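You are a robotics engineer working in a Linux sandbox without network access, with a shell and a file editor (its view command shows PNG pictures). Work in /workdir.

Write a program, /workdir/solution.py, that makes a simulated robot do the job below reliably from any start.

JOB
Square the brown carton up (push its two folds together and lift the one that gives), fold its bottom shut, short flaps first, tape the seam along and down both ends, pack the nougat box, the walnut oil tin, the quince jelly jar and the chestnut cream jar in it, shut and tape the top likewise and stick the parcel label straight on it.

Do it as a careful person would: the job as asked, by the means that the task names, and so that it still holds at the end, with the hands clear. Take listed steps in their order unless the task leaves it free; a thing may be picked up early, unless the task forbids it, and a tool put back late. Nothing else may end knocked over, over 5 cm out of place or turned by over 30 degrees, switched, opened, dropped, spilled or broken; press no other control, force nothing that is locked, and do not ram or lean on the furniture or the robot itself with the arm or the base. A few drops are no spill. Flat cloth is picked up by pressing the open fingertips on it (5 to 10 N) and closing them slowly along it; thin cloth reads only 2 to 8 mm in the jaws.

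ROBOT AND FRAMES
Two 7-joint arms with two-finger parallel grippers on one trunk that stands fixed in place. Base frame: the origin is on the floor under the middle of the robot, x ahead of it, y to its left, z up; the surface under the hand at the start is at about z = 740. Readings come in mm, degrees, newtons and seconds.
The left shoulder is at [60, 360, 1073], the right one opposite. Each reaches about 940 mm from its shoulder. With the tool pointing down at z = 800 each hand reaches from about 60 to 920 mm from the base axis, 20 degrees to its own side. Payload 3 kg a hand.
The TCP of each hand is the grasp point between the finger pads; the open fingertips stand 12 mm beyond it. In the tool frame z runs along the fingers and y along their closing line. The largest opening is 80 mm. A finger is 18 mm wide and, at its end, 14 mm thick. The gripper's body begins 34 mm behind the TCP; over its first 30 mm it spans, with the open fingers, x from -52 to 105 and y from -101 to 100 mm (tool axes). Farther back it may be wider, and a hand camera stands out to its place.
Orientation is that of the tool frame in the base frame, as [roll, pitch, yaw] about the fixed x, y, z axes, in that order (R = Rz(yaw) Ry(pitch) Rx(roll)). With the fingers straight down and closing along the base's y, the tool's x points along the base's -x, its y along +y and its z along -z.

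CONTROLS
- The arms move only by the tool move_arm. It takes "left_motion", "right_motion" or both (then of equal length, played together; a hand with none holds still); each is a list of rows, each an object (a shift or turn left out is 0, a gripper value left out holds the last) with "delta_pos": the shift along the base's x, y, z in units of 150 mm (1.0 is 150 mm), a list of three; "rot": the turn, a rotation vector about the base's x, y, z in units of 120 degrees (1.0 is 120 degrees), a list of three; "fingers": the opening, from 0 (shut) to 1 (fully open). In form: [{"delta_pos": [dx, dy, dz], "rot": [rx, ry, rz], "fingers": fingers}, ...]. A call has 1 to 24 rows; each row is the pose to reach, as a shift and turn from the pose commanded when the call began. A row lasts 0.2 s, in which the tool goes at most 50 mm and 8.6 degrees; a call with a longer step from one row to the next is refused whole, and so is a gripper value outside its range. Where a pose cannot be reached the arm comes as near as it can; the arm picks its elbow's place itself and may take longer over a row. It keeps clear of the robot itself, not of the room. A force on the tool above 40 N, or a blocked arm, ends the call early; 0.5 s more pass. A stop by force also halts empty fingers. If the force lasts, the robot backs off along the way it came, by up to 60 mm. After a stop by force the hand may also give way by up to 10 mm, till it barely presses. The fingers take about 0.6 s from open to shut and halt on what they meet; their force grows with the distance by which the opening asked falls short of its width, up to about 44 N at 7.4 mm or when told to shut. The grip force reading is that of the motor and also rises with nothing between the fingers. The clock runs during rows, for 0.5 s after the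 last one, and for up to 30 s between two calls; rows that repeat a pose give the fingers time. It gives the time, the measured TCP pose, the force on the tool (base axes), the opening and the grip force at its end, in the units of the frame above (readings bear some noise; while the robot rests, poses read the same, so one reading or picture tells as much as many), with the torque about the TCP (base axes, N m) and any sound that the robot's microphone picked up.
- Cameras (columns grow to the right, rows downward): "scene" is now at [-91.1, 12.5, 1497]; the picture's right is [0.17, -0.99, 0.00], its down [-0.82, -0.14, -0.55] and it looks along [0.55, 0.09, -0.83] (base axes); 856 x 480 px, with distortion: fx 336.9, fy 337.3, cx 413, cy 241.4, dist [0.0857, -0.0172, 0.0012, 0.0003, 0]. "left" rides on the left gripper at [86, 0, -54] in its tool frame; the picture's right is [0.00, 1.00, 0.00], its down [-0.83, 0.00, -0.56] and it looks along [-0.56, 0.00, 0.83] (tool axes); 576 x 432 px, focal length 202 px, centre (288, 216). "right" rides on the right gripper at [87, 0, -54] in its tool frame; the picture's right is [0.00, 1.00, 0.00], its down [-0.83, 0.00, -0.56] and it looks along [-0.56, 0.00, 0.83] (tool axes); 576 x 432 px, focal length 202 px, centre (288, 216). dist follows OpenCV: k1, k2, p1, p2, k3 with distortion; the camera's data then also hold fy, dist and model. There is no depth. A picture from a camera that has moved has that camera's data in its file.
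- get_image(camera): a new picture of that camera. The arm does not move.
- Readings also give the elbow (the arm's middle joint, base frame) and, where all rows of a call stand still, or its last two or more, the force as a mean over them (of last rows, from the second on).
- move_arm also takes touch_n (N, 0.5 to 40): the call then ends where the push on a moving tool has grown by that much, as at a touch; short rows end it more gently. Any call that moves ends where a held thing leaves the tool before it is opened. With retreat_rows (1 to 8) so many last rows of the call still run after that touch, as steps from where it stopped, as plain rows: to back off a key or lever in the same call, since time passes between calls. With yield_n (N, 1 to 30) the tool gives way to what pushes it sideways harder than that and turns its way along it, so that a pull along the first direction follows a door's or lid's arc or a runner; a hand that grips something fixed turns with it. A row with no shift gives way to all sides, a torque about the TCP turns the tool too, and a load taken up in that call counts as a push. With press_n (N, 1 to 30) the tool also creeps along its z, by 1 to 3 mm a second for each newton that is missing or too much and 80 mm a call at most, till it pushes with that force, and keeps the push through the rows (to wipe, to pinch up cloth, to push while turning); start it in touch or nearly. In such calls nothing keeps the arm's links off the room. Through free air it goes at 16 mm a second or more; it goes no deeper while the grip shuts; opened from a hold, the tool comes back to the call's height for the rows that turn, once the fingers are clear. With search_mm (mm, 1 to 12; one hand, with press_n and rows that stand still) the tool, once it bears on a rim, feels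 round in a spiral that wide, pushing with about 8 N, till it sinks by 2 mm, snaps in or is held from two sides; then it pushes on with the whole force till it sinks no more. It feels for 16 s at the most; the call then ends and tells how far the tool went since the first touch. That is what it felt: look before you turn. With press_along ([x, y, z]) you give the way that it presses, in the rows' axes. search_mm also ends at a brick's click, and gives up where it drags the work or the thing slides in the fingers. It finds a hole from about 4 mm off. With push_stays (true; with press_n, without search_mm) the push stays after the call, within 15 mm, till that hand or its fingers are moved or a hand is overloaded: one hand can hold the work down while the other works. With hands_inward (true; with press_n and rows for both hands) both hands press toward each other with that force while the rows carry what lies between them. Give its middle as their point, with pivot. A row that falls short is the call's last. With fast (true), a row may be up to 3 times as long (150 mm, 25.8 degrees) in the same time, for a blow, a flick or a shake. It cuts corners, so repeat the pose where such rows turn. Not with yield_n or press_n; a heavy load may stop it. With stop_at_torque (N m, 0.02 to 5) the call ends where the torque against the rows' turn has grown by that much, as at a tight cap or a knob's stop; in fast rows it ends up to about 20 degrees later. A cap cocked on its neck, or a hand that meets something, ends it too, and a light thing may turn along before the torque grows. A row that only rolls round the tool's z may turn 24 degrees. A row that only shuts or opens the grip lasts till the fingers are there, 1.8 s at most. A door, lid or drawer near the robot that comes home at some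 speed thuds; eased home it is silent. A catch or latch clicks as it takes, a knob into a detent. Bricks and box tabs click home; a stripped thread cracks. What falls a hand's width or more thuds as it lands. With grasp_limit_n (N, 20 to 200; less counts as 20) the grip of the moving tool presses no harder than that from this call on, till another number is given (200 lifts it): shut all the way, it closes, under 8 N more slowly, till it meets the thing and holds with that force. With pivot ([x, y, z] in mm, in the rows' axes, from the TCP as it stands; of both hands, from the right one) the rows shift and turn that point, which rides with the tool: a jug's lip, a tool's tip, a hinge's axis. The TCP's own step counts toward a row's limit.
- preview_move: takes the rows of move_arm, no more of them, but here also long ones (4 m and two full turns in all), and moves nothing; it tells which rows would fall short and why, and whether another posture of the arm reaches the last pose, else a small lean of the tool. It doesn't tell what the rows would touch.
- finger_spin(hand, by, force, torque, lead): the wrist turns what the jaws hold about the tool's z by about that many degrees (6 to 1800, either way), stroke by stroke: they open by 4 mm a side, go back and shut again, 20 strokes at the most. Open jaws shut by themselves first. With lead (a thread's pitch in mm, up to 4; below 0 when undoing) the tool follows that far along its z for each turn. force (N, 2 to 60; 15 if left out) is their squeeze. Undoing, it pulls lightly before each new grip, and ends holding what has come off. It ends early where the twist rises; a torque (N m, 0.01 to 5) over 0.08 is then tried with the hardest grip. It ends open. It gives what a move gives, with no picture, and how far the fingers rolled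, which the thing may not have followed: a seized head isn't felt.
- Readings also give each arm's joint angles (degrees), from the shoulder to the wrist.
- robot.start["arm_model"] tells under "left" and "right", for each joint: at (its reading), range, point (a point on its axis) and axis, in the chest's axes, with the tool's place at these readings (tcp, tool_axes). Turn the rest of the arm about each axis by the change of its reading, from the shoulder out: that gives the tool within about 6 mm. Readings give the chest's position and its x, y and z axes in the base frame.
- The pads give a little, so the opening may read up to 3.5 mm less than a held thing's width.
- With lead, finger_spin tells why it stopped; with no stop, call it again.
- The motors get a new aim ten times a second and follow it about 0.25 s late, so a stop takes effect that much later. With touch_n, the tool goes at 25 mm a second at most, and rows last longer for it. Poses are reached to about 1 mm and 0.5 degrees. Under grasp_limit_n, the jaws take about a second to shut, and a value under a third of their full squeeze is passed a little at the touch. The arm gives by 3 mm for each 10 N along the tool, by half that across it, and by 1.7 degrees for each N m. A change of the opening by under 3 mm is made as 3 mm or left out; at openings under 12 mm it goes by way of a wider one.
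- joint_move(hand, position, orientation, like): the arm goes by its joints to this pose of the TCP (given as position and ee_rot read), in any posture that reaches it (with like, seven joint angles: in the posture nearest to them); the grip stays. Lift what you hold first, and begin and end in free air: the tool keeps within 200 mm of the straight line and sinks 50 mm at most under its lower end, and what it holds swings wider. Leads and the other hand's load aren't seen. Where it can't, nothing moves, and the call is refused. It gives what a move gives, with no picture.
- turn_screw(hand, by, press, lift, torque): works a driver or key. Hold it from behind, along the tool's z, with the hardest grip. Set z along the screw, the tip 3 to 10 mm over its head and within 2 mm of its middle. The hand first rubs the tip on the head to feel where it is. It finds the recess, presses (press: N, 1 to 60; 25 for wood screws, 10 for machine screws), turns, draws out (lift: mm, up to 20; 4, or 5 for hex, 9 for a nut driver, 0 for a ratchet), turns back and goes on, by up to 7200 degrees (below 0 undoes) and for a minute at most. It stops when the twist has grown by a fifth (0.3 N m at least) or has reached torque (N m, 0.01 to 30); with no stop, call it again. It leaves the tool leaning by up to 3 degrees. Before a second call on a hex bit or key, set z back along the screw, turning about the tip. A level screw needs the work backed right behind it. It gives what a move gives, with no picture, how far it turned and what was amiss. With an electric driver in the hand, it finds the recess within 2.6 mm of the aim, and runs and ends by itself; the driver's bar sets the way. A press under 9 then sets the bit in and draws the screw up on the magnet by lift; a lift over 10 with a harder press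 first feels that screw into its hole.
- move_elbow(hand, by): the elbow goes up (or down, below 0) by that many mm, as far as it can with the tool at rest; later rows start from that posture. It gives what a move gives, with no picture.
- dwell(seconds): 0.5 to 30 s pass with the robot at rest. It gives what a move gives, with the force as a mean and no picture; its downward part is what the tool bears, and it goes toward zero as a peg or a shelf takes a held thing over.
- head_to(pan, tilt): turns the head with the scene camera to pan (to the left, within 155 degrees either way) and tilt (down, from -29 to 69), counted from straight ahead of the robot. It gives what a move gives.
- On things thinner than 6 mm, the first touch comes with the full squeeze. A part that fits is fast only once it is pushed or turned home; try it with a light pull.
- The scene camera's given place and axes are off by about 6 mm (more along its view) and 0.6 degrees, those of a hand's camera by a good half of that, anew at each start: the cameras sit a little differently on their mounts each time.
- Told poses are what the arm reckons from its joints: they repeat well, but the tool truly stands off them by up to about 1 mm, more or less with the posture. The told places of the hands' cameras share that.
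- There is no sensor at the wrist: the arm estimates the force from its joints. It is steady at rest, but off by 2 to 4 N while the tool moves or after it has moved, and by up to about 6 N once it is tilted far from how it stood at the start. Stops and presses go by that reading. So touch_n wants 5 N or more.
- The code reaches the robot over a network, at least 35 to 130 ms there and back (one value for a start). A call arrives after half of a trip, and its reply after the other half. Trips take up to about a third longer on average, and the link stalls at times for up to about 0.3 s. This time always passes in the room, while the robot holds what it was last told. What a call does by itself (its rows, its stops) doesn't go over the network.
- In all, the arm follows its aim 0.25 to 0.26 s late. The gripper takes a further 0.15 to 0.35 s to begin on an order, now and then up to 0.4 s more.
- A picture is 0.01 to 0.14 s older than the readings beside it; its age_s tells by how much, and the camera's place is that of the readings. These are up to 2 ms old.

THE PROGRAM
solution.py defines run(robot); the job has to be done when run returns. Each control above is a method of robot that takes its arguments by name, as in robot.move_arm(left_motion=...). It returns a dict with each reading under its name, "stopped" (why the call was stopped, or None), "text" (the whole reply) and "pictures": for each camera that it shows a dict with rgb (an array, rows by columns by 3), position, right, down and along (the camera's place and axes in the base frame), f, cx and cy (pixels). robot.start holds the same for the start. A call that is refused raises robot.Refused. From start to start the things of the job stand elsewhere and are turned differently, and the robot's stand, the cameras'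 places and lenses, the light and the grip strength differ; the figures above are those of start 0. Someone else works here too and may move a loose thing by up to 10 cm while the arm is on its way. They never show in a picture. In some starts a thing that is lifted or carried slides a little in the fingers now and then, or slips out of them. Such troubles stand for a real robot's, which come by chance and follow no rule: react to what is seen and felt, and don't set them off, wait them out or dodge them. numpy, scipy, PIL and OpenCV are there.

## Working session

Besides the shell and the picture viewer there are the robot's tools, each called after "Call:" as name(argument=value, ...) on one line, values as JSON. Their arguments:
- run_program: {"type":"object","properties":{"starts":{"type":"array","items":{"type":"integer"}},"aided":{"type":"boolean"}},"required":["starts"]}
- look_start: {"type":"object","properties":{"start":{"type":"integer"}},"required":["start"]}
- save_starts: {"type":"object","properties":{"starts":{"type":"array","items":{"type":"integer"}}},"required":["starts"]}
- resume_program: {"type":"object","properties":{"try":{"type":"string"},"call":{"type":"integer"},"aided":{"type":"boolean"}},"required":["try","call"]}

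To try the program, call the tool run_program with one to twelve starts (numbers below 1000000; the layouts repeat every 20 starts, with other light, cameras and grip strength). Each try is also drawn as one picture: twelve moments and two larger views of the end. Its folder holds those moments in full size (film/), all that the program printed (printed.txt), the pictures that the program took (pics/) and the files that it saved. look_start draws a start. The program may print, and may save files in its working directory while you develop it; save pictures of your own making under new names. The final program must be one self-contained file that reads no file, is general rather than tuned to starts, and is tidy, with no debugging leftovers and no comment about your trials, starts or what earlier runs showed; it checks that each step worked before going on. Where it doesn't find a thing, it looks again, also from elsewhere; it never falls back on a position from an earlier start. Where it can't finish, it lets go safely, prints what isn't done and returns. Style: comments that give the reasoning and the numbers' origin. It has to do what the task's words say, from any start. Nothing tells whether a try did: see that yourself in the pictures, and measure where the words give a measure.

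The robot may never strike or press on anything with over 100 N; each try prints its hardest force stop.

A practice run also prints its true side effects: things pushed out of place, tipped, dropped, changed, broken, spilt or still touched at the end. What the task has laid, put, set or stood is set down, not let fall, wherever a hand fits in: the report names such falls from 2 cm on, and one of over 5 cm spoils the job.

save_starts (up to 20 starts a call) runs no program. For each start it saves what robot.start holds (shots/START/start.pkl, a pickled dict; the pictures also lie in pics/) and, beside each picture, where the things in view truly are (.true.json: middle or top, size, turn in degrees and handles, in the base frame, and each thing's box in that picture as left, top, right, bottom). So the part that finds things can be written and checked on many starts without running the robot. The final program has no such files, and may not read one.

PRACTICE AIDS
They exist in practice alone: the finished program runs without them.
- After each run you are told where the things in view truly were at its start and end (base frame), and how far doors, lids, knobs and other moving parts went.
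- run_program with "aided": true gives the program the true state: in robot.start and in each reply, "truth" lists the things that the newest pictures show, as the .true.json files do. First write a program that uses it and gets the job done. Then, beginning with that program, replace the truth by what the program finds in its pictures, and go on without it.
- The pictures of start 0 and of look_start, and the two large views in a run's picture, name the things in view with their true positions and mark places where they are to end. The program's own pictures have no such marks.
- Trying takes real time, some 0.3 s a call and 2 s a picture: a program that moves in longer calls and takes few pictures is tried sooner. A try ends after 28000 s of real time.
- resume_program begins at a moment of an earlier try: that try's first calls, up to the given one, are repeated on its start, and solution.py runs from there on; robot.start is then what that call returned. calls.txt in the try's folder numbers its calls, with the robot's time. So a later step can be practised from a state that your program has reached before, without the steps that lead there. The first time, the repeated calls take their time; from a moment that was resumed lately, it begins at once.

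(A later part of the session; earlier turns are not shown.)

```bash
cd /workdir && sed -n 1,400p src/d_job.py
```

```text
# --------------------------------------------------------------------------------------------------------- job

# Grips on the tape gun, as the hand's pose in the gun's axes. Both take the handle's front end, near the weight.
CARRY_GRIP = vec(-35, -17, 32), frame(-Z, -X)
WORK_GRIP = vec(-35, -17, 32), turn(Y, -25) @ frame(-Z, X)
ROLLER = vec(141.5, -49.5, 29)                              # the middle of its roller, whose radius is 12

# How each good is packed: its place (along u, v and up), the camera's side there, the hand's lean from that side,
# how far from the middle and how deep the fingers take it, and the force. The hand (202 by 157 mm) only fits
# into the carton, or over its rim, in these ways. The short flaps make the floor 4 mm higher at the ends.
Packing = namedtuple('Packing', 'slot camera lean offset depth newtons')
PACKING = {
    NOUGAT: Packing(vec(0, -30, 5), Y, 12, 22, 14, 25),
    TIN: Packing(vec(0, 46.5, 5), Y, 15, 0, 32, 200),
    QUINCE: Packing(vec(-57, 0, 6), X, 0, 0, 12, 200),
    CHESTNUT: Packing(vec(57, 0, 6), -X, 0, 0, 12, 200),
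}
CIRCLE = np.vstack([drum(0, 0, 140, [0]), drum(0, 0, 210, [120])])  # the room in which the carton and the fingers turn
FOOTING = drum(0, 0, 105, [0])                              # this much of it has to be table
EDGE = (-9, 0, 12)                                          # the fingertips' edge away from the camera


def swings(a, b):
    """Ways from one pose to another with the wrist turning either way round."""
    middle = between(a, b, 0.5)
    return [[a, middle, b], [a, (middle[0], turn(Z, 180) @ middle[1]), b]]


def load_points(block, grip):
    """The hand and what it holds, in tool axes."""
    return np.vstack([hand_points(30), (block.points(30) - grip[0]) @ grip[1]])


class Job:
    def __init__(self, robot):
        self.rig = Rig(robot)
        self.eyes, self.things = Eyes(self.rig), self.rig.things
        self.carton = self.station = self.gun_home = None
        self.expected, self.attempt, self.packed = [], 0, set()

    # ------------------------------------------------------------------------------------------ ways of working

    def achieve(self, what, done, action, tries=3):
        """Acts on the carton and looks at it until it is as it should be."""
        for self.attempt in range(tries):
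            if done(self.carton):
                return
            self.expected = []                              # the action says how it may leave the carton
            note('ACT', what, action.__name__, '#%d' % self.rig.robot.n)
            try:
                action(self.carton)
            except Trouble as trouble:
                print(f'While trying to {what}: {trouble}')
                note('TROUBLE', what, trouble)
                self.expected *= not isinstance(trouble, Cramped)
                self.back_off()
            self.carton = self.eyes.carton(*self.expected, self.carton)
            tr(self.rig)
        if not done(self.carton):
            raise Trouble(f'could not {what}')

    def back_off(self):
        """Lets go and draws the hands back along their fingers, then up."""
        rig = self.rig
        for hand in HANDS:
            if rig.aim[hand][0][2] < CLEAR - 5:
                with suppress(Trouble):
                    rig.grip(hand, min(80, rig.width(hand) + 12))
                    rig.slide(hand, -40 * rig.aim[hand][1][:, 2], step=10)
        for hand in HANDS:
            with suppress(Trouble):
                rig.rise(hand)

    def best(self, options, enough=10):
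        """The first option (hand, ..., its way or both hands' ways) that is followed with ease, else the easiest."""
        eases = []
        for option in options:
            ways = option[-1] if isinstance(option[-1], dict) else {option[0]: option[-1]}
            eases.append((self.rig.ease(**ways), option))
            if eases[-1][0] >= enough:
                break
        ease, option = max(eases, key=lambda pair: pair[0], default=(0, None))
        note('  best', len(eases), round(ease))
        if ease <= 0:
            raise Cramped('neither arm finds a way')
        return option

    def free_place(self, wish, cloud, footing, but=(), also=()):
        """The place near a wish at which a cloud of points is clear of all things and others are on the table.

        The arms' reach is wide but shallow, so it rather gives way sideways.
        """
        spots = Plan(level(wish), (300, 400), 10).points.reshape(-1, 3)
        spots = spots[self.eyes.table.distance(spots[:, None] + footing).max(1) < 0]
        blocks = [thing for name, thing in self.things.items() if name not in but] + list(also)
        for spot in spots[np.argsort(np.linalg.norm((spots - level(wish)) * (3, 1, 0), axis=1))]:
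            if all(block.distance(cloud + spot).min() > 8 for block in blocks):
                return spot
        return None

    def take(self, name, choose, newtons=200):
        """Grips a thing. choose gives (hand, opening, way) for it; the way begins with the grip."""
        rig, eyes = self.rig, self.eyes
        for _ in range(4):
            before = self.things[name]
            hand, opening, way = choose(before)
            over = shifted(way[0], Z * 70)
            rig.prepare(fingers=opening, but=name, **{hand: [over] + way})
            rig.move(**{hand: over})
            if not eyes.spot(name, [eyes.view(hand)], before.foot):       # someone may have moved it meanwhile
                eyes.find(name, eyes.overview(before.foot))
                continue
            thing = self.things[name]
            twist = wrap(thing.yaw - before.yaw, 360 if name == GUN else 180) * (len(KINDS[name].yaws) > 1)
            if distance(thing.foot, before.foot) < 7 and abs(twist) < 7:
                grip = thing.foot + turn(Z, twist) @ (way[0][0] - before.foot), turn(Z, twist) @ way[0][1]
                rig.move(step=15, **{hand: [shifted(grip, Z * 50), grip]})
                if rig.grip(hand, 0, newtons) < 15:
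                    raise Trouble(f'the fingers missed the {name}')
                note('  took', name, rig.width(hand), rig.force(hand).round())
                return hand, opening, [grip] + way[1:]
        raise Trouble(f'the {name} is not where it seemed to be')

    def grips(self, name, thing, packing, camera=-X):
        """Grips on a good, as (opening, pose): first those with the most room and the camera on the given side."""
        size, found = 2 * KINDS[name].body.half, []
        for angle in {NOUGAT: (0, 180), TIN: (0, 180, 90, 270)}.get(name, range(0, 360, 30)):
            along = heading(thing.yaw + angle)
            pose = (thing.foot + along * packing.offset + Z * (size[2] - packing.depth + 12),
                    leaning(along, -along, packing.lean))
            for slack in (22, 12):
                opening = size[int(angle % 180 == 0)] + slack
                room = self.rig.room([shifted(pose, Z * 200), pose], hand_points(opening), name, [self.carton.block()])
                if room > 2:
                    edgewise = name == TIN and angle % 180 > 0
                    found.append((min(room, 8) + slack / 2 + 2 * along @ camera - 6 * edgewise, opening, pose))
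                    break
        return [grip[1:] for grip in sorted(found, key=lambda grip: -grip[0])]

    def carry(self, name, choose):
        """Takes a good along a way whose last poses lead straight down to its place, and lets go there."""
        rig = self.rig
        hand, _, way = self.take(name, choose, PACKING[name].newtons)
        width = rig.width(hand)
        try:
            rig.move(step=10, **{hand: at_height(way[0], min(way[0][0][2] + 40, way[1][0][2]))})
            rig.move(step=30, **{hand: way[1:-2]})
            rig.move(step=10, **{hand: way[-2]})
            rig.move(step=4, **{hand: way[-1]})
        except Trouble:
            if abs(rig.width(hand) - width) < 4:            # still in the hand: back to where it stood
                rig.move(step=25, **{hand: [at_height(rig.aim[hand], way[1][0][2]), way[2], way[1]]})
                rig.move(step=8, **{hand: way[0]})
            raise
        note('  carried', name, rig.force(hand).round(), KNOWN.get(name, {}).get('foot_top_z'))
        if abs(rig.width(hand) - width) > 4:
            raise Trouble(f'the {name} has slipped from the fingers')
        rig.grip(hand, width + 14)
        rig.move(step=15, **{hand: [way[-2], shifted(way[-2], Z * 60)]})

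    # ------------------------------------------------------------------------------------------------ making room

    def survey(self):
        """Finds everything and takes the gun out of the way."""
        self.carton = self.eyes.survey()
        self.gun_home = self.things[GUN]
        self.choose_station()
        self.move_gun(self.gun_stands())

    def choose_station(self):
        """The place where the carton is worked on has room for it lying flat and for the hands at their widest."""
        flat, lying = Carton(-Y * HALF_SHORT, -90, lying=True, skew=2), Carton((0, 0), -90, lying=True, shut_below=True)
        poses = self.rolling_way(lying, lying.but(lying=False), 'left', 45)[::2]
        poses += self.rolling_way(Carton((0, 0), -90, lying=False), lying, 'left', 45)[::2]
        poses += [self.left_stop(flat, a, -15) for a in (2, 92)]
        shape = np.vstack([hand_points(80)[::3], drum(0, 0, 55, (-130, -200))])            # with the wrist
        hands = np.vstack([shape @ R.T + p - Z * TABLE for p, R in poses])
        cloud = np.vstack([flat.block().points(25) - Z * TABLE, hands + Y * 8, CIRCLE])
        self.station = self.free_place(vec(500, -180), cloud, FOOTING, but=[GUN])
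        if self.station is None or self.station[1] < -290:  # so far right, the left arm would be at full stretch
            self.station = self.free_place(vec(500, -180), cloud, FOOTING, but=[GUN, *GOODS])
        if self.station is None:
            raise Trouble('there is no room on the table')
        note('station', self.station, 'table', self.eyes.table.foot)
        for name in GOODS * 2:
            if name in self.things and self.things[name].distance(cloud + self.station).min() < 5:
                with suppress(Trouble):
                    self.set_aside(name, self.things[name].foot, cloud + self.station)
                self.back_off()
                self.eyes.find(name, self.eyes.overview(self.things[name].foot, 200))

    def set_aside(self, name, wish, keep_free):
        """Moves a good as near to a wish as it can stand clear of some points, with room round it for the hand."""
        rig, body, carton = self.rig, KINDS[name].body, self.carton.block()
        upright = PACKING[name]._replace(lean=0, offset=0, depth=23 if name == TIN else 12)
        others = [thing for other, thing in self.things.items() if other != name] + [carton]

        def moves(thing):
            spots = Plan(level(wish), (300, 400), 20).points.reshape(-1, 3)
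            for spot in spots[np.argsort(np.linalg.norm(spots - level(wish), axis=1))]:
                moved = body.put(spot, thing.yaw)
                if (self.eyes.table.distance(spot) < -60 and distance(spot, thing.foot) > 20 and spot[0] < 680
                        and min(other.distance(moved.points(15)).min() for other in others) > 35
                        and moved.distance(keep_free).min() > 20
                        and all(self.grips(name, body.put(spot + 6 * heading(a), thing.yaw), PACKING[name])
                                for a in (0, 120, 240))):
                    yield spot - thing.foot

        def lifts(thing):
            for by, (opening, grip), hand in product(islice(moves(thing), 3), self.grips(name, thing, upright)[:4], HANDS):
                low = rig.room([grip, shifted(grip, by)], load_points(thing, grip), name, [carton]) > 5
                way = [shifted(grip, by * share + Z * (15 if low else 100)) for share in (0, 0.5, 1)]
                if rig.room(way + [shifted(grip, by)], hand_points(opening), name, [carton]) > 3:
                    yield hand, opening, [grip] + way + [shifted(grip, by + Z * 14), shifted(grip, by)]

        def slides(thing):
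            top, cloud = thing.foot + Z * (2 * body.half[2] + 5), thing.points(15)
            gap = min(4, min(other.distance(cloud).min() for other in others) - 1)
            for by in moves(thing):
                if rig.room([(0 * by, np.eye(3)), (by, np.eye(3))], cloud, name, [carton]) > gap:
                    for hand, angle in product(HANDS, (180, 135, 225, 90, 270)):
                        way = [place(point, leaning(heading(angle))) for point in (top + Z * 100, top, top + by)]
                        if rig.room(way, hand_points(0), name, [carton]) > 3:
                            yield hand, by, way

        rig.park(*HANDS)
        try:
            note('  aside', name)
            return self.carry(name, lambda thing: self.best(lifts(thing)))
        except Cramped:
            if name != NOUGAT:
                raise
        # Where the low box leaves no room for the fingers, their tips slide it away by its top.
        thing = self.things[name]
        hand, by, way = self.best(islice(slides(thing), 30))
        note('  slide', by)
        rig.prepare(fingers=0, but=name, **{hand: way})
        rig.move(**{hand: way[0]})
        if not self.eyes.spot(name, [self.eyes.view(hand)], thing.foot) or distance(self.things[name].foot, thing.foot) > 7:
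            raise Trouble(f'the {name} is not where it was')
        rig.move(step=15, **{hand: way[1]})
        if rig.feel(hand, -Z, 6, 12):
            rig.slide(hand, by, step=8)
            self.things[name] = body.put(thing.foot + by, thing.yaw)
        return rig.slide(hand, Z * 60, step=15)

    def gun_stands(self):
        """Places for the gun beside the station; with its head towards the robot it is the easiest to work with."""
        bench = Block(self.station - Y * 30, (330, 720, 300))
        wish = bench.centre - X * 40 - Y * 420
        for yaw in (195, 170, 220, 45, 70, 20):
            cloud = KINDS[GUN].body.points(25) @ turn(Z, yaw).T
            foot = self.free_place(wish, cloud, cloud * 0.9, but=[GUN], also=[bench])
            if foot is not None and self.rig.ease(right=[compose((foot, turn(Z, yaw)), WORK_GRIP)]) > 8:
                yield foot, yaw

    def move_gun(self, stands):
        """Carries the gun, level and low, to the first of these places (foot, yaw) that it can be taken to."""
        rig, body, stands = self.rig, KINDS[GUN].body, list(stands)

        def options(gun):
            for lift in (70, 200):
                for foot, yaw in stands:
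                    start, end = (compose((p, turn(Z, a)), CARRY_GRIP) for p, a in ((gun.foot, gun.yaw), (foot, yaw)))
                    for way in swings(shifted(start, Z * lift), shifted(end, Z * lift)):
                        if rig.room(way, load_points(body, CARRY_GRIP), GUN, [self.carton.block()]) > 15:
                            yield 'right', 60, [start] + way + [end]

        for _ in range(4):
            gun = self.things[GUN]
            if any(distance(gun.foot, foot) < 20 and abs(wrap(gun.yaw - yaw)) < 10 for foot, yaw in stands):
                return
            try:
                way = self.take(GUN, lambda gun: self.best(options(gun)))[2]
                rig.move(right=way[1], step=12)
                rig.move(right=way[2:-1], step=25, swing=6)
                self.set_gun_down(way[-1], CARRY_GRIP)
            except Trouble as trouble:
                print(f'While moving the tape gun: {trouble}')
                note('TROUBLE gun', trouble)
                self.rescue_gun(CARRY_GRIP)
            self.eyes.find(GUN, [self.eyes.view('right'), self.eyes.view('scene')])
        raise Trouble('could not move the tape gun')

    def set_gun_down(self, pose, grip):
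        """Lowers the gun till the table bears it, whichever way it hangs, and lets go."""
        rig = self.rig
        rig.move(right=shifted(pose, Z * 25), step=20)
        rig.move(right=shifted(pose, Z), step=5)
        foot, axes = compose(pose, inverse(grip))
        self.things[GUN] = KINDS[GUN].body.put(foot, bearing(axes[:, 0]))
        rig.grip('right', 60)
        rig.slide('right', Z * 70, step=20)
        rig.rise('right')

    def rescue_gun(self, grip):
        """After a mishap: if the gun is still in the hand, it goes back where it was taken from."""
        rig, gun = self.rig, self.things[GUN]
        if 15 < rig.width('right') < 30:
            pose = compose((gun.foot, turn(Z, gun.yaw)), grip)
            with suppress(Trouble):
                if distance(rig.aim['right'][0], pose[0]) > 10:
                    rig.prepare(loaded=True, but=GUN, right=[pose])
                self.set_gun_down(pose, grip)
        self.back_off()

    def drag(self, carton):
        """Two spread fingertips press the lying carton flat and take it to the station; it turns late, when clear."""
        rig, goal = self.rig, carton.but(foot=self.station - Y * HALF_SHORT, yaw=-90, skew=2)
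        self.expected = [goal, goal.but(skew=20, foot=goal.foot + Y * 5)]
        flat = level(carton.wall('front')[0]) + carton.u * HALF_SHORT
        press = [place(flat + carton.u * 150 * (cosd(a) - 1) + Z * (13 + 150 * sind(a)), leaning(-carton.v))
                 for a in np.linspace(max(carton.skew, 2), 2, 6)]
        way = [place(flat + s * (goal.foot - flat) + Z * 18, leaning(-heading(carton.yaw + 90 + s * s * (
            goal.yaw - carton.yaw)))) for s in np.linspace(0, 1, 7)]
        rig.prepare(fingers=80, right=press + way)
        rig.move(right=shifted(press[0], Z * 30))
        rig.move(right=press, step=8)
        down = rig.feel('right', -Z, 9, 18) or 18
        rig.move(right=[shifted(pose, -Z * down) for pose in way[1:]], step=10, swing=3)
        rig.slide('right', Z * 30 + Y * 3, step=5)
        rig.slide('right', Z * 40 + Y * 15, step=10)

    # --------------------------------------------------------------------------------------------- squaring up

    def square_up(self):
        """Opens the lying carton and stands it on its top flaps."""
        def go_on(carton):
            astray = distance(level(carton.wall('front')[0]), self.station) > 25 or abs(carton.yaw + 90) > 6
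            if astray and carton.skew < 8 and self.attempt < 3:
                return self.drag(carton)
            try:
                if carton.skew > 65:
                    return self.roll(carton)
                return self.prise(carton) if carton.skew < 8 else self.crank(carton)
            except Cramped:
                self.choose_station()
                return self.drag(carton)

        self.achieve('square the carton up', lambda c: not c.lying, go_on, tries=12)

    @staticmethod
    def left_stop(carton, angle, push):
        """The left fingers' side against the left fold. As the wall there rises they lean away, and then climb it."""
        lean, up = np.interp(angle, [30, 60, 85], [0, 27, 42]), np.interp(angle, [60, 85], [0, 30])
        fold = level(carton.wall('front')[0] - carton.u * HALF_LONG)
        return place(fold + carton.u * (push + up * cosd(angle)) + Z * (1 + 18 * sind(lean) + up * sind(angle)),
                     leaning(-carton.u, -carton.u, lean), EDGE)

    def prise(self, carton):
        """Pushes the folds together and lifts the right one along its arc, which leaves the carton ajar."""
        rig, u = self.rig, carton.u
        self.expected = [carton.but(skew=19, foot=carton.foot - u * 4)]
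        hinge = carton.wall('front')[0] + u * HALF_LONG

        def poses(angles, push=None):
            ways = {'left': [], 'right': []}
            for a in angles:                                # 11 mm too far is 30 N, which starts the right fold
                k = push or np.interp(a, [6, 10, 14, 20, 30, 45], [11 + self.attempt / 2, 8, 5, 3, 1, 0])
                fold = hinge + 150 * (u * cosd(a) + Z * sind(a)) + CARD * (u * sind(a) - Z * cosd(a))
                ways['left'].append(self.left_stop(carton, min(a, 52), k))
                ways['right'].append(place(fold - u * k, leaning(u, u, -3), (-9, 0, np.interp(a, [2, 6], [8.5, 6]))))
            return ways

        beside, arc = poses([2], -15), poses([2, 6, 10, 14, 20, 30, 40, 50, 58])
        rig.prepare(fingers=0, **{hand: beside[hand] + arc[hand] for hand in HANDS})
        rig.move(**{hand: shifted(beside[hand][0], Z * 40) for hand in HANDS})
        rig.move(step=12, **beside)
        rig.move(step=3, **poses([2]))
        note('  pushed', rig.force('left').round(), rig.force('right').round())
        rig.move(step=4, swing=3, **arc)
        tr(rig, 'top')
        rig.move(step=6, swing=3, **poses([50, 40, 30, 20, 12], -1))     # eased back, or it would jump
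        rig.move(step=15, left=shifted(rig.aim['left'], Z * 30 - u * 10), right=shifted(rig.aim['right'], Z * 30 + u * 20))

    def crank(self, carton):
        """Takes the raised fold between the open fingers and swings it well past upright, as it springs back."""
        rig, u = self.rig, carton.u
        front = carton.wall('front')[0]
        self.expected = [carton.but(skew=a, foot=front + u * HALF_SHORT * cosd(a)) for a in (77, 45, 13)]

        def notch(a, gap=None):
            """One finger lies outside the fold, the other so far above the upper wall (below 0 it presses)."""
            gap = np.interp(a, [72, 88, 100, 130], [1, -5.5, -5, -2.5]) if gap is None else gap
            lean = np.interp(a, [10, 30, 110, 150], [20, 25, 25, 10])
            out, up = 150 * cosd(a), 150 * sind(a)
            z = up + CARD + gap - 45 * sind(lean)
            corners = [(out + CARD * sind(a), up - CARD * cosd(a)), (out, up + CARD)]
            touches = [x - (height - z) * sind(lean) / cosd(lean) for x, height in corners if height > z]
            if a > 30 and z < corners[0][1]:
                touches.append(out + ((z - up) * cosd(a) + CARD) / sind(a))
            R = leaning(-carton.v, u, lean)
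            return place(front + u * (HALF_LONG + max(touches)) + Z * z, R, (0, 22.5 * np.sign(R[:, 1] @ u), 12))

        first = max(10, min(carton.skew - 3, 60))
        rise, over = np.r_[first, np.arange(first + 3, 92, 4), 92], [notch(a) for a in np.linspace(94, 131, 15)]
        right, left = [notch(a) for a in rise], [self.left_stop(carton, max(a, 60), -1 - 2.5 * (a > 70)) for a in rise]
        start = shifted(right[0], u * 4)
        rig.prepare(fingers=0, right=[start] + right + over, left=left[:1] + left + left[-1:] * 15)
```

```bash
cd /workdir && sed -n 400,819p src/d_job.py
```

```text
        rig.prepare(fingers=0, right=[start] + right + over, left=left[:1] + left + left[-1:] * 15)
        rig.grip('right', 45)
        rig.move(left=shifted(left[0], Z * 40 - u * 12), right=shifted(start, Z * 50))
        rig.move(left=shifted(left[0], -u * 12), right=start, step=6)
        rig.move(left=left[0], step=4)
        rig.move(left=left, right=right, step=4, swing=3)
        tr(rig, 'at 92')
        rig.slide('left', -u * 10, step=1.5)                # past upright the right finger alone pins the carton down
        tr(rig, 'free')
        rig.slide('left', Z * 60 - u * 15)
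        rig.rise('left')
        rig.move(right=over, step=4)
        tr(rig, 'at 131')
        rig.move(right=[notch(a, -3.5) for a in np.linspace(129, 80, 22)], step=5)
        rig.move(right=[notch(80, 4)] + [notch(a, 4) for a in range(78, 65, -2)], step=1.5)
        rig.slide('right', u * 20 + Z * 80, step=8)

    # -------------------------------------------------------------------------------------------------- folding

    def fold(self):
        """Shuts the upper flaps, short ones first. Left alone, they spring back to about 55 and 40 degrees."""
        def long_ones_in(c):
            return min(c.flap('front'), c.flap('back')) > 25

        self.achieve('fold the short flaps', lambda c: long_ones_in(c) or min(c.flap('left'), c.flap('right')) > 42,
                     self.fold_short)
        self.achieve('fold the long flaps', long_ones_in, self.fold_long)

    def fold_short(self, carton):
        """The fingertips press on a flap's free edge and take it along its arc, past level."""
        rig, R = self.rig, leaning(-carton.v, carton.v, 20)
        self.expected = [carton.but(skew=90, flaps=np.where([0, 1, 0, 1], 56, carton.flaps))]
        arcs = [[place(carton.on_flap(side, a, 76) - 3 * carton.wall(side)[2], R, EDGE)
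                 for a in np.linspace(carton.flap(side), 110, 23)] for side in ('right', 'left') if carton.flap(side) < 48]
        high = carton.middle[2] + 210
        rig.park('left')
        rig.prepare(fingers=0, right=sum(arcs, []))
        for arc in arcs:
            rig.move(right=[at_height(arc[0], high), shifted(arc[0], Z * 20)])
            rig.move(right=shifted(arc[0], Z * 6), step=5)
            down = (rig.feel('right', -Z, 5, 13) or 9) - 6
            note('  edge', down)
            arc = [shifted(pose, -Z * down * max(0, 1 - k / 8)) for k, pose in enumerate(arc)]
            rig.move(right=arc[1:], step=4)
            rig.move(right=arc[:9:-1] + [at_height(arc[10], high)], step=12)
            tr(rig, 'short')

    def fold_long(self, carton):
        """The open right hand holds both short flaps down till the front flap covers them; then the back one."""
        rig, u, v = self.rig, carton.u, carton.v
        self.expected = [carton.but(flaps=[42, 86, 42, 86])]
        R = leaning(-v, v, 20)
        rolled = turn(v, -14) @ R                           # one short flap after the other, so that they don't meet

        def on_left_flap(angle):
            return place(carton.on_flap('left', angle, 76, 0) + Z * CARD * sind(angle) + v * 2 - u * 9, rolled,
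                         (-9, 54 * np.sign(rolled[:, 1] @ -u), 12))

        def sweep(side, end, aside):
            """Fingers that lean out over a corner wedge the flap's edge inward, then press it down."""
            out = carton.wall(side)[2]
            R = leaning(unit(out + u * end), unit(out + u * end), 33)
            spot = tip(R, 0, -out - 2 * Z)
            way = [place(carton.on_flap(side, a, 74) + u * end * 88, R, spot * (0, 1, 1))
                   for a in np.linspace(min(carton.flap(side), 30) - 5, 45, 8)]
            way += [place(carton.on_flap(side, a, np.interp(a, [55, 90], [67, 60])) + u * end * 88, R, spot)
                    for a in (55, 65, 75, 85, 90)]
            return [shifted(way[0], u * end * aside + Z * 60), shifted(way[0], Z * 20 + out * 10)] + way + [
                shifted(way[-1], -Z * 2)]

        hold = [on_left_flap(a) for a in (54, 62, 70)] + [place(carton.middle + v * 2 + Z * 50.5, R, EDGE)]
        front, back = sweep('front', -1, 200), sweep('back', 1, 50)
        rig.park('left')
        rig.prepare(fingers=80, right=hold)
        rig.move(right=shifted(hold[0], Z * 25))
        rig.move(right=hold, step=5, swing=3)
        tr(rig, 'held')
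        rig.prepare(fingers=0, left=front[:11])
        rig.move(left=front[:2])
        rig.move(left=front[2:11], step=5)
        rig.slide('right', Z * 100 + v * 30, step=15)
        rig.move(left=front[11:], step=4)
        rig.slide('right', u * 150 + Z * 50)
        rig.prepare(fingers=0, right=back)
        rig.move(right=back[:2])
        rig.move(right=back[2:], step=5)
        tr(rig, 'shut')
        rig.move(left=front[:8:-1], right=back[:8:-1], step=8)
        rig.move(left=[shifted(front[9], Z * 40), front[0]], right=[shifted(back[9], Z * 40), back[0]])

    # --------------------------------------------------------------------------------------------------- taping

    def shift(self, carton, foot, yaw):
        """Turns the standing carton between the open hands, which also move it across the walls that they touch."""
        rig, turns = self.rig, round(wrap(yaw + 60, 720) / 180)
        self.expected = [carton.but(foot=foot, yaw=yaw - 180 * turns, flaps=np.roll(carton.flaps, 2 * turns))]
        while True:
            # The left hand is at ease on walls that face between 70 and 160 degrees: a half turn takes three strokes.
            facing = [(wrap(carton.yaw + 90 * k), half) for k, half in enumerate((113.5, 78.5) * 2)]
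            by, normal, half = max(((np.clip(a + yaw - carton.yaw, 70, 160) - a, a, half) for a, half in facing
                                    if 65 < a < 165), key=lambda stroke: stroke[0] * np.sign(yaw - carton.yaw))
            way = (foot - carton.foot) @ heading(normal + by / 2) * heading(normal + by / 2)
            ways = {}
            for hand, start in (('left', normal), ('right', normal + 180)):
                def at(share, gap):
                    out = heading(start + by * share)       # over a shut top the far camera keeps off the leaflet
                    R = leaning(-out if hand == 'right' and min(carton.flaps) > 75 else out, out, 10)
                    return place(carton.top - Z * 32 + way * share + out * (half + gap), R, tip(R, 0, -out))

                ways[hand] = ([shifted(at(0, 20), Z * 80), at(0, 20)] + [at(s, -1.5) for s in np.linspace(0, 1, 7)]
                              + [at(1, 14), shifted(at(1, 14), Z * 80)])
            rig.prepare(fingers=80, **ways)
            for first, last, step in ((0, 1, 45), (1, 2, 20), (2, 3, 4), (3, 9, 10), (9, 11, 20)):
                rig.move(step=step, swing=4, **{hand: poses[first:last] for hand, poses in ways.items()})
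            carton = carton.but(foot=carton.foot + way, yaw=carton.yaw + by)
            if abs(carton.yaw - yaw) < 1:
                return

    @staticmethod
    def roller_at(carton, grip, out, up, tilt=35):
        """The hand that holds the roller so far right of the seam's middle and above it, the gun tilted back."""
        axes = turn(carton.v, tilt) @ np.column_stack([-Z, carton.u, -carton.v])
        return compose(place(carton.top + carton.u * out + Z * up, axes, ROLLER), grip)

    def strip_way(self, carton, grip=WORK_GRIP):
        spots = [(220, 120), (150, -47), (126, -47), (126, 12), (110, 12, 15), (-25, 12, 15), (-5, 112, 25), (220, 120)]
        return [self.roller_at(carton, grip, *spot) for spot in spots]

    def tape(self):
        """Two strips that overlap in the middle; each runs up an end wall and along the seam."""
        def taped(carton, end):
            return min(self.eyes.tape_share(carton, end)) > 0.7

        # The right arm, so near its own shoulder, needs the seam turned a little to the left.
        also = [self.gun_home] if self.carton.shut_below else []
        x = self.carton.foot[0]
        foot = self.free_place(vec(x, np.interp(x, [380, 460], [-100, -170])), CIRCLE, FOOTING * 0.9, also=also)
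        foot = self.carton.foot if foot is None else foot
        ways = [(yaw, self.strip_way(self.carton.but(foot=(x, foot[1]), yaw=yaw)))
                for yaw in (-60, -50, -70, -40)]
        self.rig.park('left')
        yaw = self.best(('right', yaw, way) for yaw, way in ways
                        if self.rig.room(way, load_points(KINDS[GUN].body, WORK_GRIP), GUN) > 0)[1]
        note('tape at', foot, yaw)

        def go_on(carton):
            if taped(carton, 1):
                self.shift(carton, foot, yaw - 180)
            elif abs(carton.yaw - yaw) > 6:
                self.shift(carton, foot, yaw)
            else:
                self.lay_strip(carton)

        self.achieve('tape the seam', lambda c: taped(c, 1) and taped(c, -1), go_on, tries=8)

    def hold_shut(self, carton):
        """The open left hand presses both long flaps down at the left end, one after the other."""
        rig, u, v = self.rig, carton.u, carton.v
        R, spot = leaning(u, -u, 25), carton.top - u * 80
        rolled = turn(u, 14) @ R
        way = [place(spot + v * (78 - 76 * sind(a) + CARD * cosd(a)) + Z * (76 * cosd(a) + up), rolled,
                     (-9, 40 * np.sign(rolled[:, 1] @ v), 12)) for a, up in ((28, 21), (28, -16), (46, -12))]
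        way += [place(spot + Z * 25, R, EDGE), place(spot, R, EDGE)]
        rig.prepare(fingers=80, left=way)
        rig.move(left=way[0])
        rig.move(left=way[1:], step=5, swing=3)
        rig.slide('left', -Z * 7, step=2)                   # the arm gives: this is about 12 N
        tr(rig, 'hold')

    def lay_strip(self, carton):
        rig, u = self.rig, carton.u
        self.expected = [carton.but(flaps=[90] * 4)]
        rig.park('right')
        self.hold_shut(carton)
        try:
            pick = self.take(GUN, lambda gun: ('right', 60, [compose((gun.foot, turn(Z, gun.yaw)), WORK_GRIP)]))[2][0]
            lying = self.eyes.gun_in_hand(WORK_GRIP)
            rig.slide('right', Z * 30, step=8)
            rig.move(right=at_height(pick, 1000), step=20)
            rig.prepare(loaded=True, but=GUN, right=self.strip_way(carton))
            rig.move(right=self.strip_way(carton)[0], step=25)
            grip = slipped(WORK_GRIP, self.eyes.gun_in_hand(WORK_GRIP) - lying)
            gun_truth(rig, grip)

            def at(*spot):
                return self.roller_at(carton, grip, *spot)

            # Tape is laid wherever the roller presses with 4 N or more, so both faces are found by touch.
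            rig.move(right=at(150, -47), step=20)
            rig.move(right=at(132, -47), step=5)
            wall = 132 - (rig.feel('right', -u, 5, 17) or 13) - 1
            note('  wall', wall)
            rig.move(right=at(wall, -4), step=4)
            rig.move(right=[at(132, -2), at(130, 20), at(108, 20, 15)], step=6)
            top = 20 - (rig.feel('right', -Z, 6, 17) or 13)
            note('  top', top)
            rig.move(right=at(-25, top, 15), step=5)
            gun_truth(rig, grip)
            rig.move(right=at(-5, 112, 25), step=15)        # the tape parts as the gun is lifted
            rig.move(right=at(220, 120), step=25)
            rig.slide('left', Z * 25, step=8)
            rig.rise('left')
            pose = compose(compose(pick, inverse(WORK_GRIP)), grip)
            rig.prepare(loaded=True, but=GUN, right=[pose])
            self.set_gun_down(pose, grip)
        except Trouble:
            self.rescue_gun(WORK_GRIP)
            raise

    # --------------------------------------------------------------------------------------------- turning over

    def turn_over(self):
        def go_on(carton):
            if not carton.lying and (abs(carton.yaw + 90) > 8 or abs(carton.foot[1] - self.station[1]) > 15):
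                self.shift(carton, self.station, -90)
            else:
                self.roll(carton)

        self.choose_station()
        self.achieve('turn the carton over', lambda c: c.shut_below and not c.lying, go_on, tries=7)

    @staticmethod
    def rolling_way(carton, after, hand, ahead):
        """A finger's back presses on an end wall; at 48 degrees the hand's body clears the carton.

        It presses off the middle, to keep the hand off the table. The carton that is still open leans to the right,
        so it is taken near the top, and higher on the right: the squeeze then holds it square.
        """
        u, side = carton.u, 1 if hand == 'right' else -1
        leans = carton.lying and not carton.shut_below
        up = 42 if leans else 25 * carton.lying
        contact = Z * (up + 3 * side * leans) - carton.v * 34
        square = carton.but(skew=90, foot=carton.foot + u * up * cosd(carton.skew) * leans)
        sag = Z * (HALF_SHORT + up) * (1 - sind(carton.skew)) * leans
        was, will = square.middle[2] - TABLE, after.middle[2] - TABLE + 2 * carton.lying

        def at(angle, squeeze, lift):
            R = turn(u, ahead - angle) @ leaning(-carton.v, u * side, 48)
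            middle = square.foot + (after.foot - square.foot) * angle / 90 + Z * (
                was * cosd(angle) + will * sind(angle) + lift)
            return place(middle + turn(u, -angle) @ contact + u * side * (113.5 - squeeze), R, tip(R, 80, -u * side))

        return ([shifted(at(0, gap, 0), -sag) for gap in (-25, -3)] + [at(0, 5, 0)]
                + [at(a, 5, 5) for a in range(0, 91, 10)] + [at(90, 5, 0), at(90, -20, 0)])

    def roll(self, carton):
        """Squeezes the end walls between both hands and rolls the top away by a quarter turn, on to the station."""
        rig = self.rig
        after = carton.but(foot=self.station, lying=not carton.lying, shut_below=carton.shut_below or not carton.lying,
                           flaps=[0] * 4)
        self.expected = [after]
        ways = {}
        for hand, aheads in (('left', (45, 35, 25, 55)), ('right', (30, 20, 40, 50))):
            options = [(hand, ahead, self.rolling_way(carton, after, hand, ahead)) for ahead in aheads]
            ways[hand] = self.best((option for option in options if rig.room(option[2], hand_points(80)) > 3), 6)[2]
        rig.prepare(fingers=80, **ways)
        for first, last, step in ((0, 1, 45), (1, 2, 8), (2, 4, 2), (4, 13, 12), (13, 14, 3), (14, 15, 6)):
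            rig.move(step=step, swing=5, **{hand: poses[first:last] for hand, poses in ways.items()})
            tr(rig, 'roll %d' % last)

    # -------------------------------------------------------------------------------------------------- packing

    def set_long_flaps(self, low, high, outward):
        """Brings the long flaps between two angles. They spring back by 20 degrees, or by half of a wide bend."""
        def wrong(carton):
            return [side for side in ('back', 'front') if not low < carton.flap(side) < high]

        def plan(carton, hand, lean):
            """The other hand's hold on a short flap, and this hand's ways along the long ones."""
            end, ways = carton.u * (1 if hand == 'right' else -1), []
            for side in wrong(carton):
                out, angle = carton.wall(side)[2], carton.flap(side)
                R = turn(carton.u, 12 * (side == 'back')) @ leaning(end, end, 15)         # away from the leaflet
                if angle >= high:                           # the fingertips push on its inner face
                    way = [place(carton.on_flap(side, a, 58, 0) + end * 50 + Z * 2, R, tip(R, 0, out - Z))
                           for a in np.linspace(angle + 16, outward, 12)]
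                else:                                       # the fingers' back pushes on its free edge
                    way = [place(carton.on_flap(side, a) + end * 50 - Z * 14, R, tip(R, 0, -out - Z))
                           for a in np.linspace(angle, 8, 8)]
                    way.insert(0, shifted(way[0], out * 14))
                ways.append([at_height(way[0], 1000), shifted(way[0], Z * 50)] + way)
            hold = carton.middle - end * 111.7 + Z * 113, leaning(-carton.v, -carton.v, lean)
            whole = [shifted(ways[0][0], end * 170)] + sum(ways, [])
            return hand, hold, ways, {hand: whole, HANDS[hand == 'left']: [hold] * len(whole)}

        def bend(carton):
            rig = self.rig
            self.expected = [carton.but(flaps=np.where([1, 0, 1, 0], outward / 2 + 1, carton.flaps))]
            rig.park(*HANDS)
            plans = [plan(carton, hand, lean) for hand, lean in (('right', 20), ('left', 0), ('right', 0), ('left', -15))]
            hand, hold, ways, both = self.best((p for p in plans if rig.room(p[-1][p[0]], hand_points(0)) > 3), 6)
            holder, aside = HANDS[hand == 'left'], both[hand][0]
            rig.prepare(fingers=0, **both)
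            rig.grip(holder, 30)
            rig.move(**{holder: shifted(hold, Z * 40)})
            rig.move(step=10, **{holder: hold})
            rig.grip(holder, 0)
            rig.slide(holder, -Z * 4, step=2)               # pressed down, the carton stays in place
            for way in ways:
                rig.move(**{hand: way[:2]})
                rig.move(step=15, **{hand: way[2]})
                rig.move(step=8, **{hand: way[3:]})
                tr(rig, 'bent')
                rig.move(step=15, **{hand: way[-2::-1]})
            rig.move(**{hand: aside})
            rig.move(step=2, **{holder: hold})
            rig.grip(holder, 30)

        self.achieve('bend the long flaps', lambda c: not wrong(c), bend)

    def pack(self):
        self.set_long_flaps(-90, -35, outward=-100)         # spread, so that the hand's body gets down to the rim
        for name in GOODS:
            self.achieve(f'pack the {name}', lambda c: name in self.packed, lambda c: self.stow(c, name), tries=6)
        self.set_long_flaps(-32, 1, outward=-30)            # long flaps that lean in would jam the short ones

    def stowing_ways(self, name, thing):
        """Ways (hand, opening, poses) from a grip on a good to its place; it enters nearer the carton's middle."""
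        carton, packing = self.carton, PACKING[name]
        axes = turn(Z, carton.yaw)
        camera = axes @ packing.camera
        for far_round, hand, (opening, grip) in product((0, 1), HANDS, self.grips(name, thing, packing, camera)[:6]):
            end = (carton.foot + axes @ packing.slot + camera * packing.offset + Z * (grip[0][2] - TABLE),
                   leaning(camera, -camera, packing.lean))
            entry = shifted(end, -axes @ unit(level(packing.slot, 0)) * (2 if name == TIN else 7))
            way = swings(at_height(grip, 1000), at_height(entry, 1000))[far_round]
            if self.rig.room(way, hand_points(opening)) > 10:
                yield hand, opening, [grip] + way + [shifted(entry, Z * 110), shifted(entry, Z * 20), end]

    def stow(self, carton, name):
        """Packs a good; if it is hemmed in or too far off for that, it first comes nearer."""
        for good in GOODS:
            if good not in self.packed:
                self.eyes.find(good, self.eyes.views)
        self.rig.park(*HANDS)
        try:
            self.carry(name, lambda thing: self.best(self.stowing_ways(name, thing)))
        except Cramped:
            return self.set_aside(name, carton.foot - carton.u * 280, carton.block().points(25))
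        self.packed.add(name)
        del self.things[name]
        good_truth(self.rig, carton, name)

    # ------------------------------------------------------------------------------------------------ labelling

    def label(self):
        def labelled(carton):
            shape = {'paper': [box((-45, 45), (-30, 30), carton.top[2] - TABLE + vec(0, 0.5))]}
            foot, yaw, score = search(self.eyes.views, shape, carton.foot, 90, carton.yaw + np.arange(-30, 31, 3))
            note('  label', turn(Z, -carton.yaw) @ (foot - carton.foot), yaw - carton.yaw, round(score, 2))
            return score > 0.4

        self.achieve('stick the label on', labelled, self.stick_label)

    def stick_label(self, carton):
        """The left hand draws the label off the feeder and lays it along the front flap; the right one presses it."""
        rig, u = self.rig, carton.u
        rig.park('right')
        feeder = self.things[FEEDER]
        feeder = self.eyes.find(FEEDER, self.eyes.glance('left', level(feeder.foot - X * 70, 940), -X))
        into = heading(feeder.yaw + 90)

        def drawing(askew):
            """The hand may come askew in the label's plane, where its own base is in the way."""
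            pinch = place(feeder.foot + into * (LABEL_END + 16 + askew / 15) + Z * (LABEL_HEIGHT + 6),
                          frame(into * cosd(35) - Z * sind(35), np.cross(into, Z)) @ turn(Y, askew))
            return [shifted(pinch, Z * 10 - into * 50), pinch, shifted(pinch, Z * 36 - into * 90)]

        _, askew, draw = self.best((('left', askew, drawing(askew)) for askew in (0, -25, -38)), 8)
        rig.prepare(fingers=50, but=FEEDER, left=draw)
        rig.move(left=draw[0])
        rig.move(left=draw[1], step=8)
        rig.grip('left', 0)
        label_truth(rig, 'pinched')
        rig.move(left=draw[2], step=5)
        label_truth(rig, 'drawn')

        middle = carton.top - carton.v * 37                 # where the leaflet shows it

        def held(along, up):
            return place(middle + u * (along + askew / 4) + Z * up,
                         frame(u * cosd(48) - Z * sind(48), -carton.v) @ turn(Y, askew))

        def dab(along):
            rig.move(right=place(middle + u * along + Z * 20, leaning(u, u, 25), (9, 0, 12)))
            rig.slide('right', -Z * 16, step=6)
            rig.feel('right', -Z, 8, 12)

        lay = [held(-13, 120), held(-13, 52), held(-17, 46), held(-21, 40)]
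        rig.prepare(loaded=True, left=lay + [held(-68, 45)])
        rig.move(left=lay[0], step=25)
        rig.move(left=held(-13, 66), step=12)
        rig.move(left=lay[1:], step=4)
        label_truth(rig, 'laid')
        start = place(middle + u * 150 + Z * 100, leaning(u, u, 25))
        rig.prepare(fingers=14, right=[start, shifted(start, -u * 112 - Z * 100)])
        rig.move(right=start)
        dab(38)
        rig.grip('left', 16)
        rig.move(left=[held(-48, 40), held(-68, 45)], step=4)
        rig.move(left=held(-130, 80), step=15)
        rig.park('left')
        for along in (12, -14, -38):
            rig.slide('right', Z * 20, step=10)
            dab(along)
        rig.slide('right', Z * 40, step=10)
        label_truth(rig, 'dabbed')

    def tidy_up(self):
        self.back_off()
        if self.gun_home is not None:
            self.rig.park('left')
            self.move_gun([(self.gun_home.foot, self.gun_home.yaw)])
        self.rig.park(*HANDS)

    def steps(self):
        return [('find everything and make room', self.survey), ('square the carton up', self.square_up),
                ('fold the bottom', self.fold), ('tape the bottom', self.tape), ('turn the carton over', self.turn_over),
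                ('pack the goods', self.pack), ('fold the top', self.fold), ('tape the top', self.tape),
                ('stick the label on', self.label)]
```

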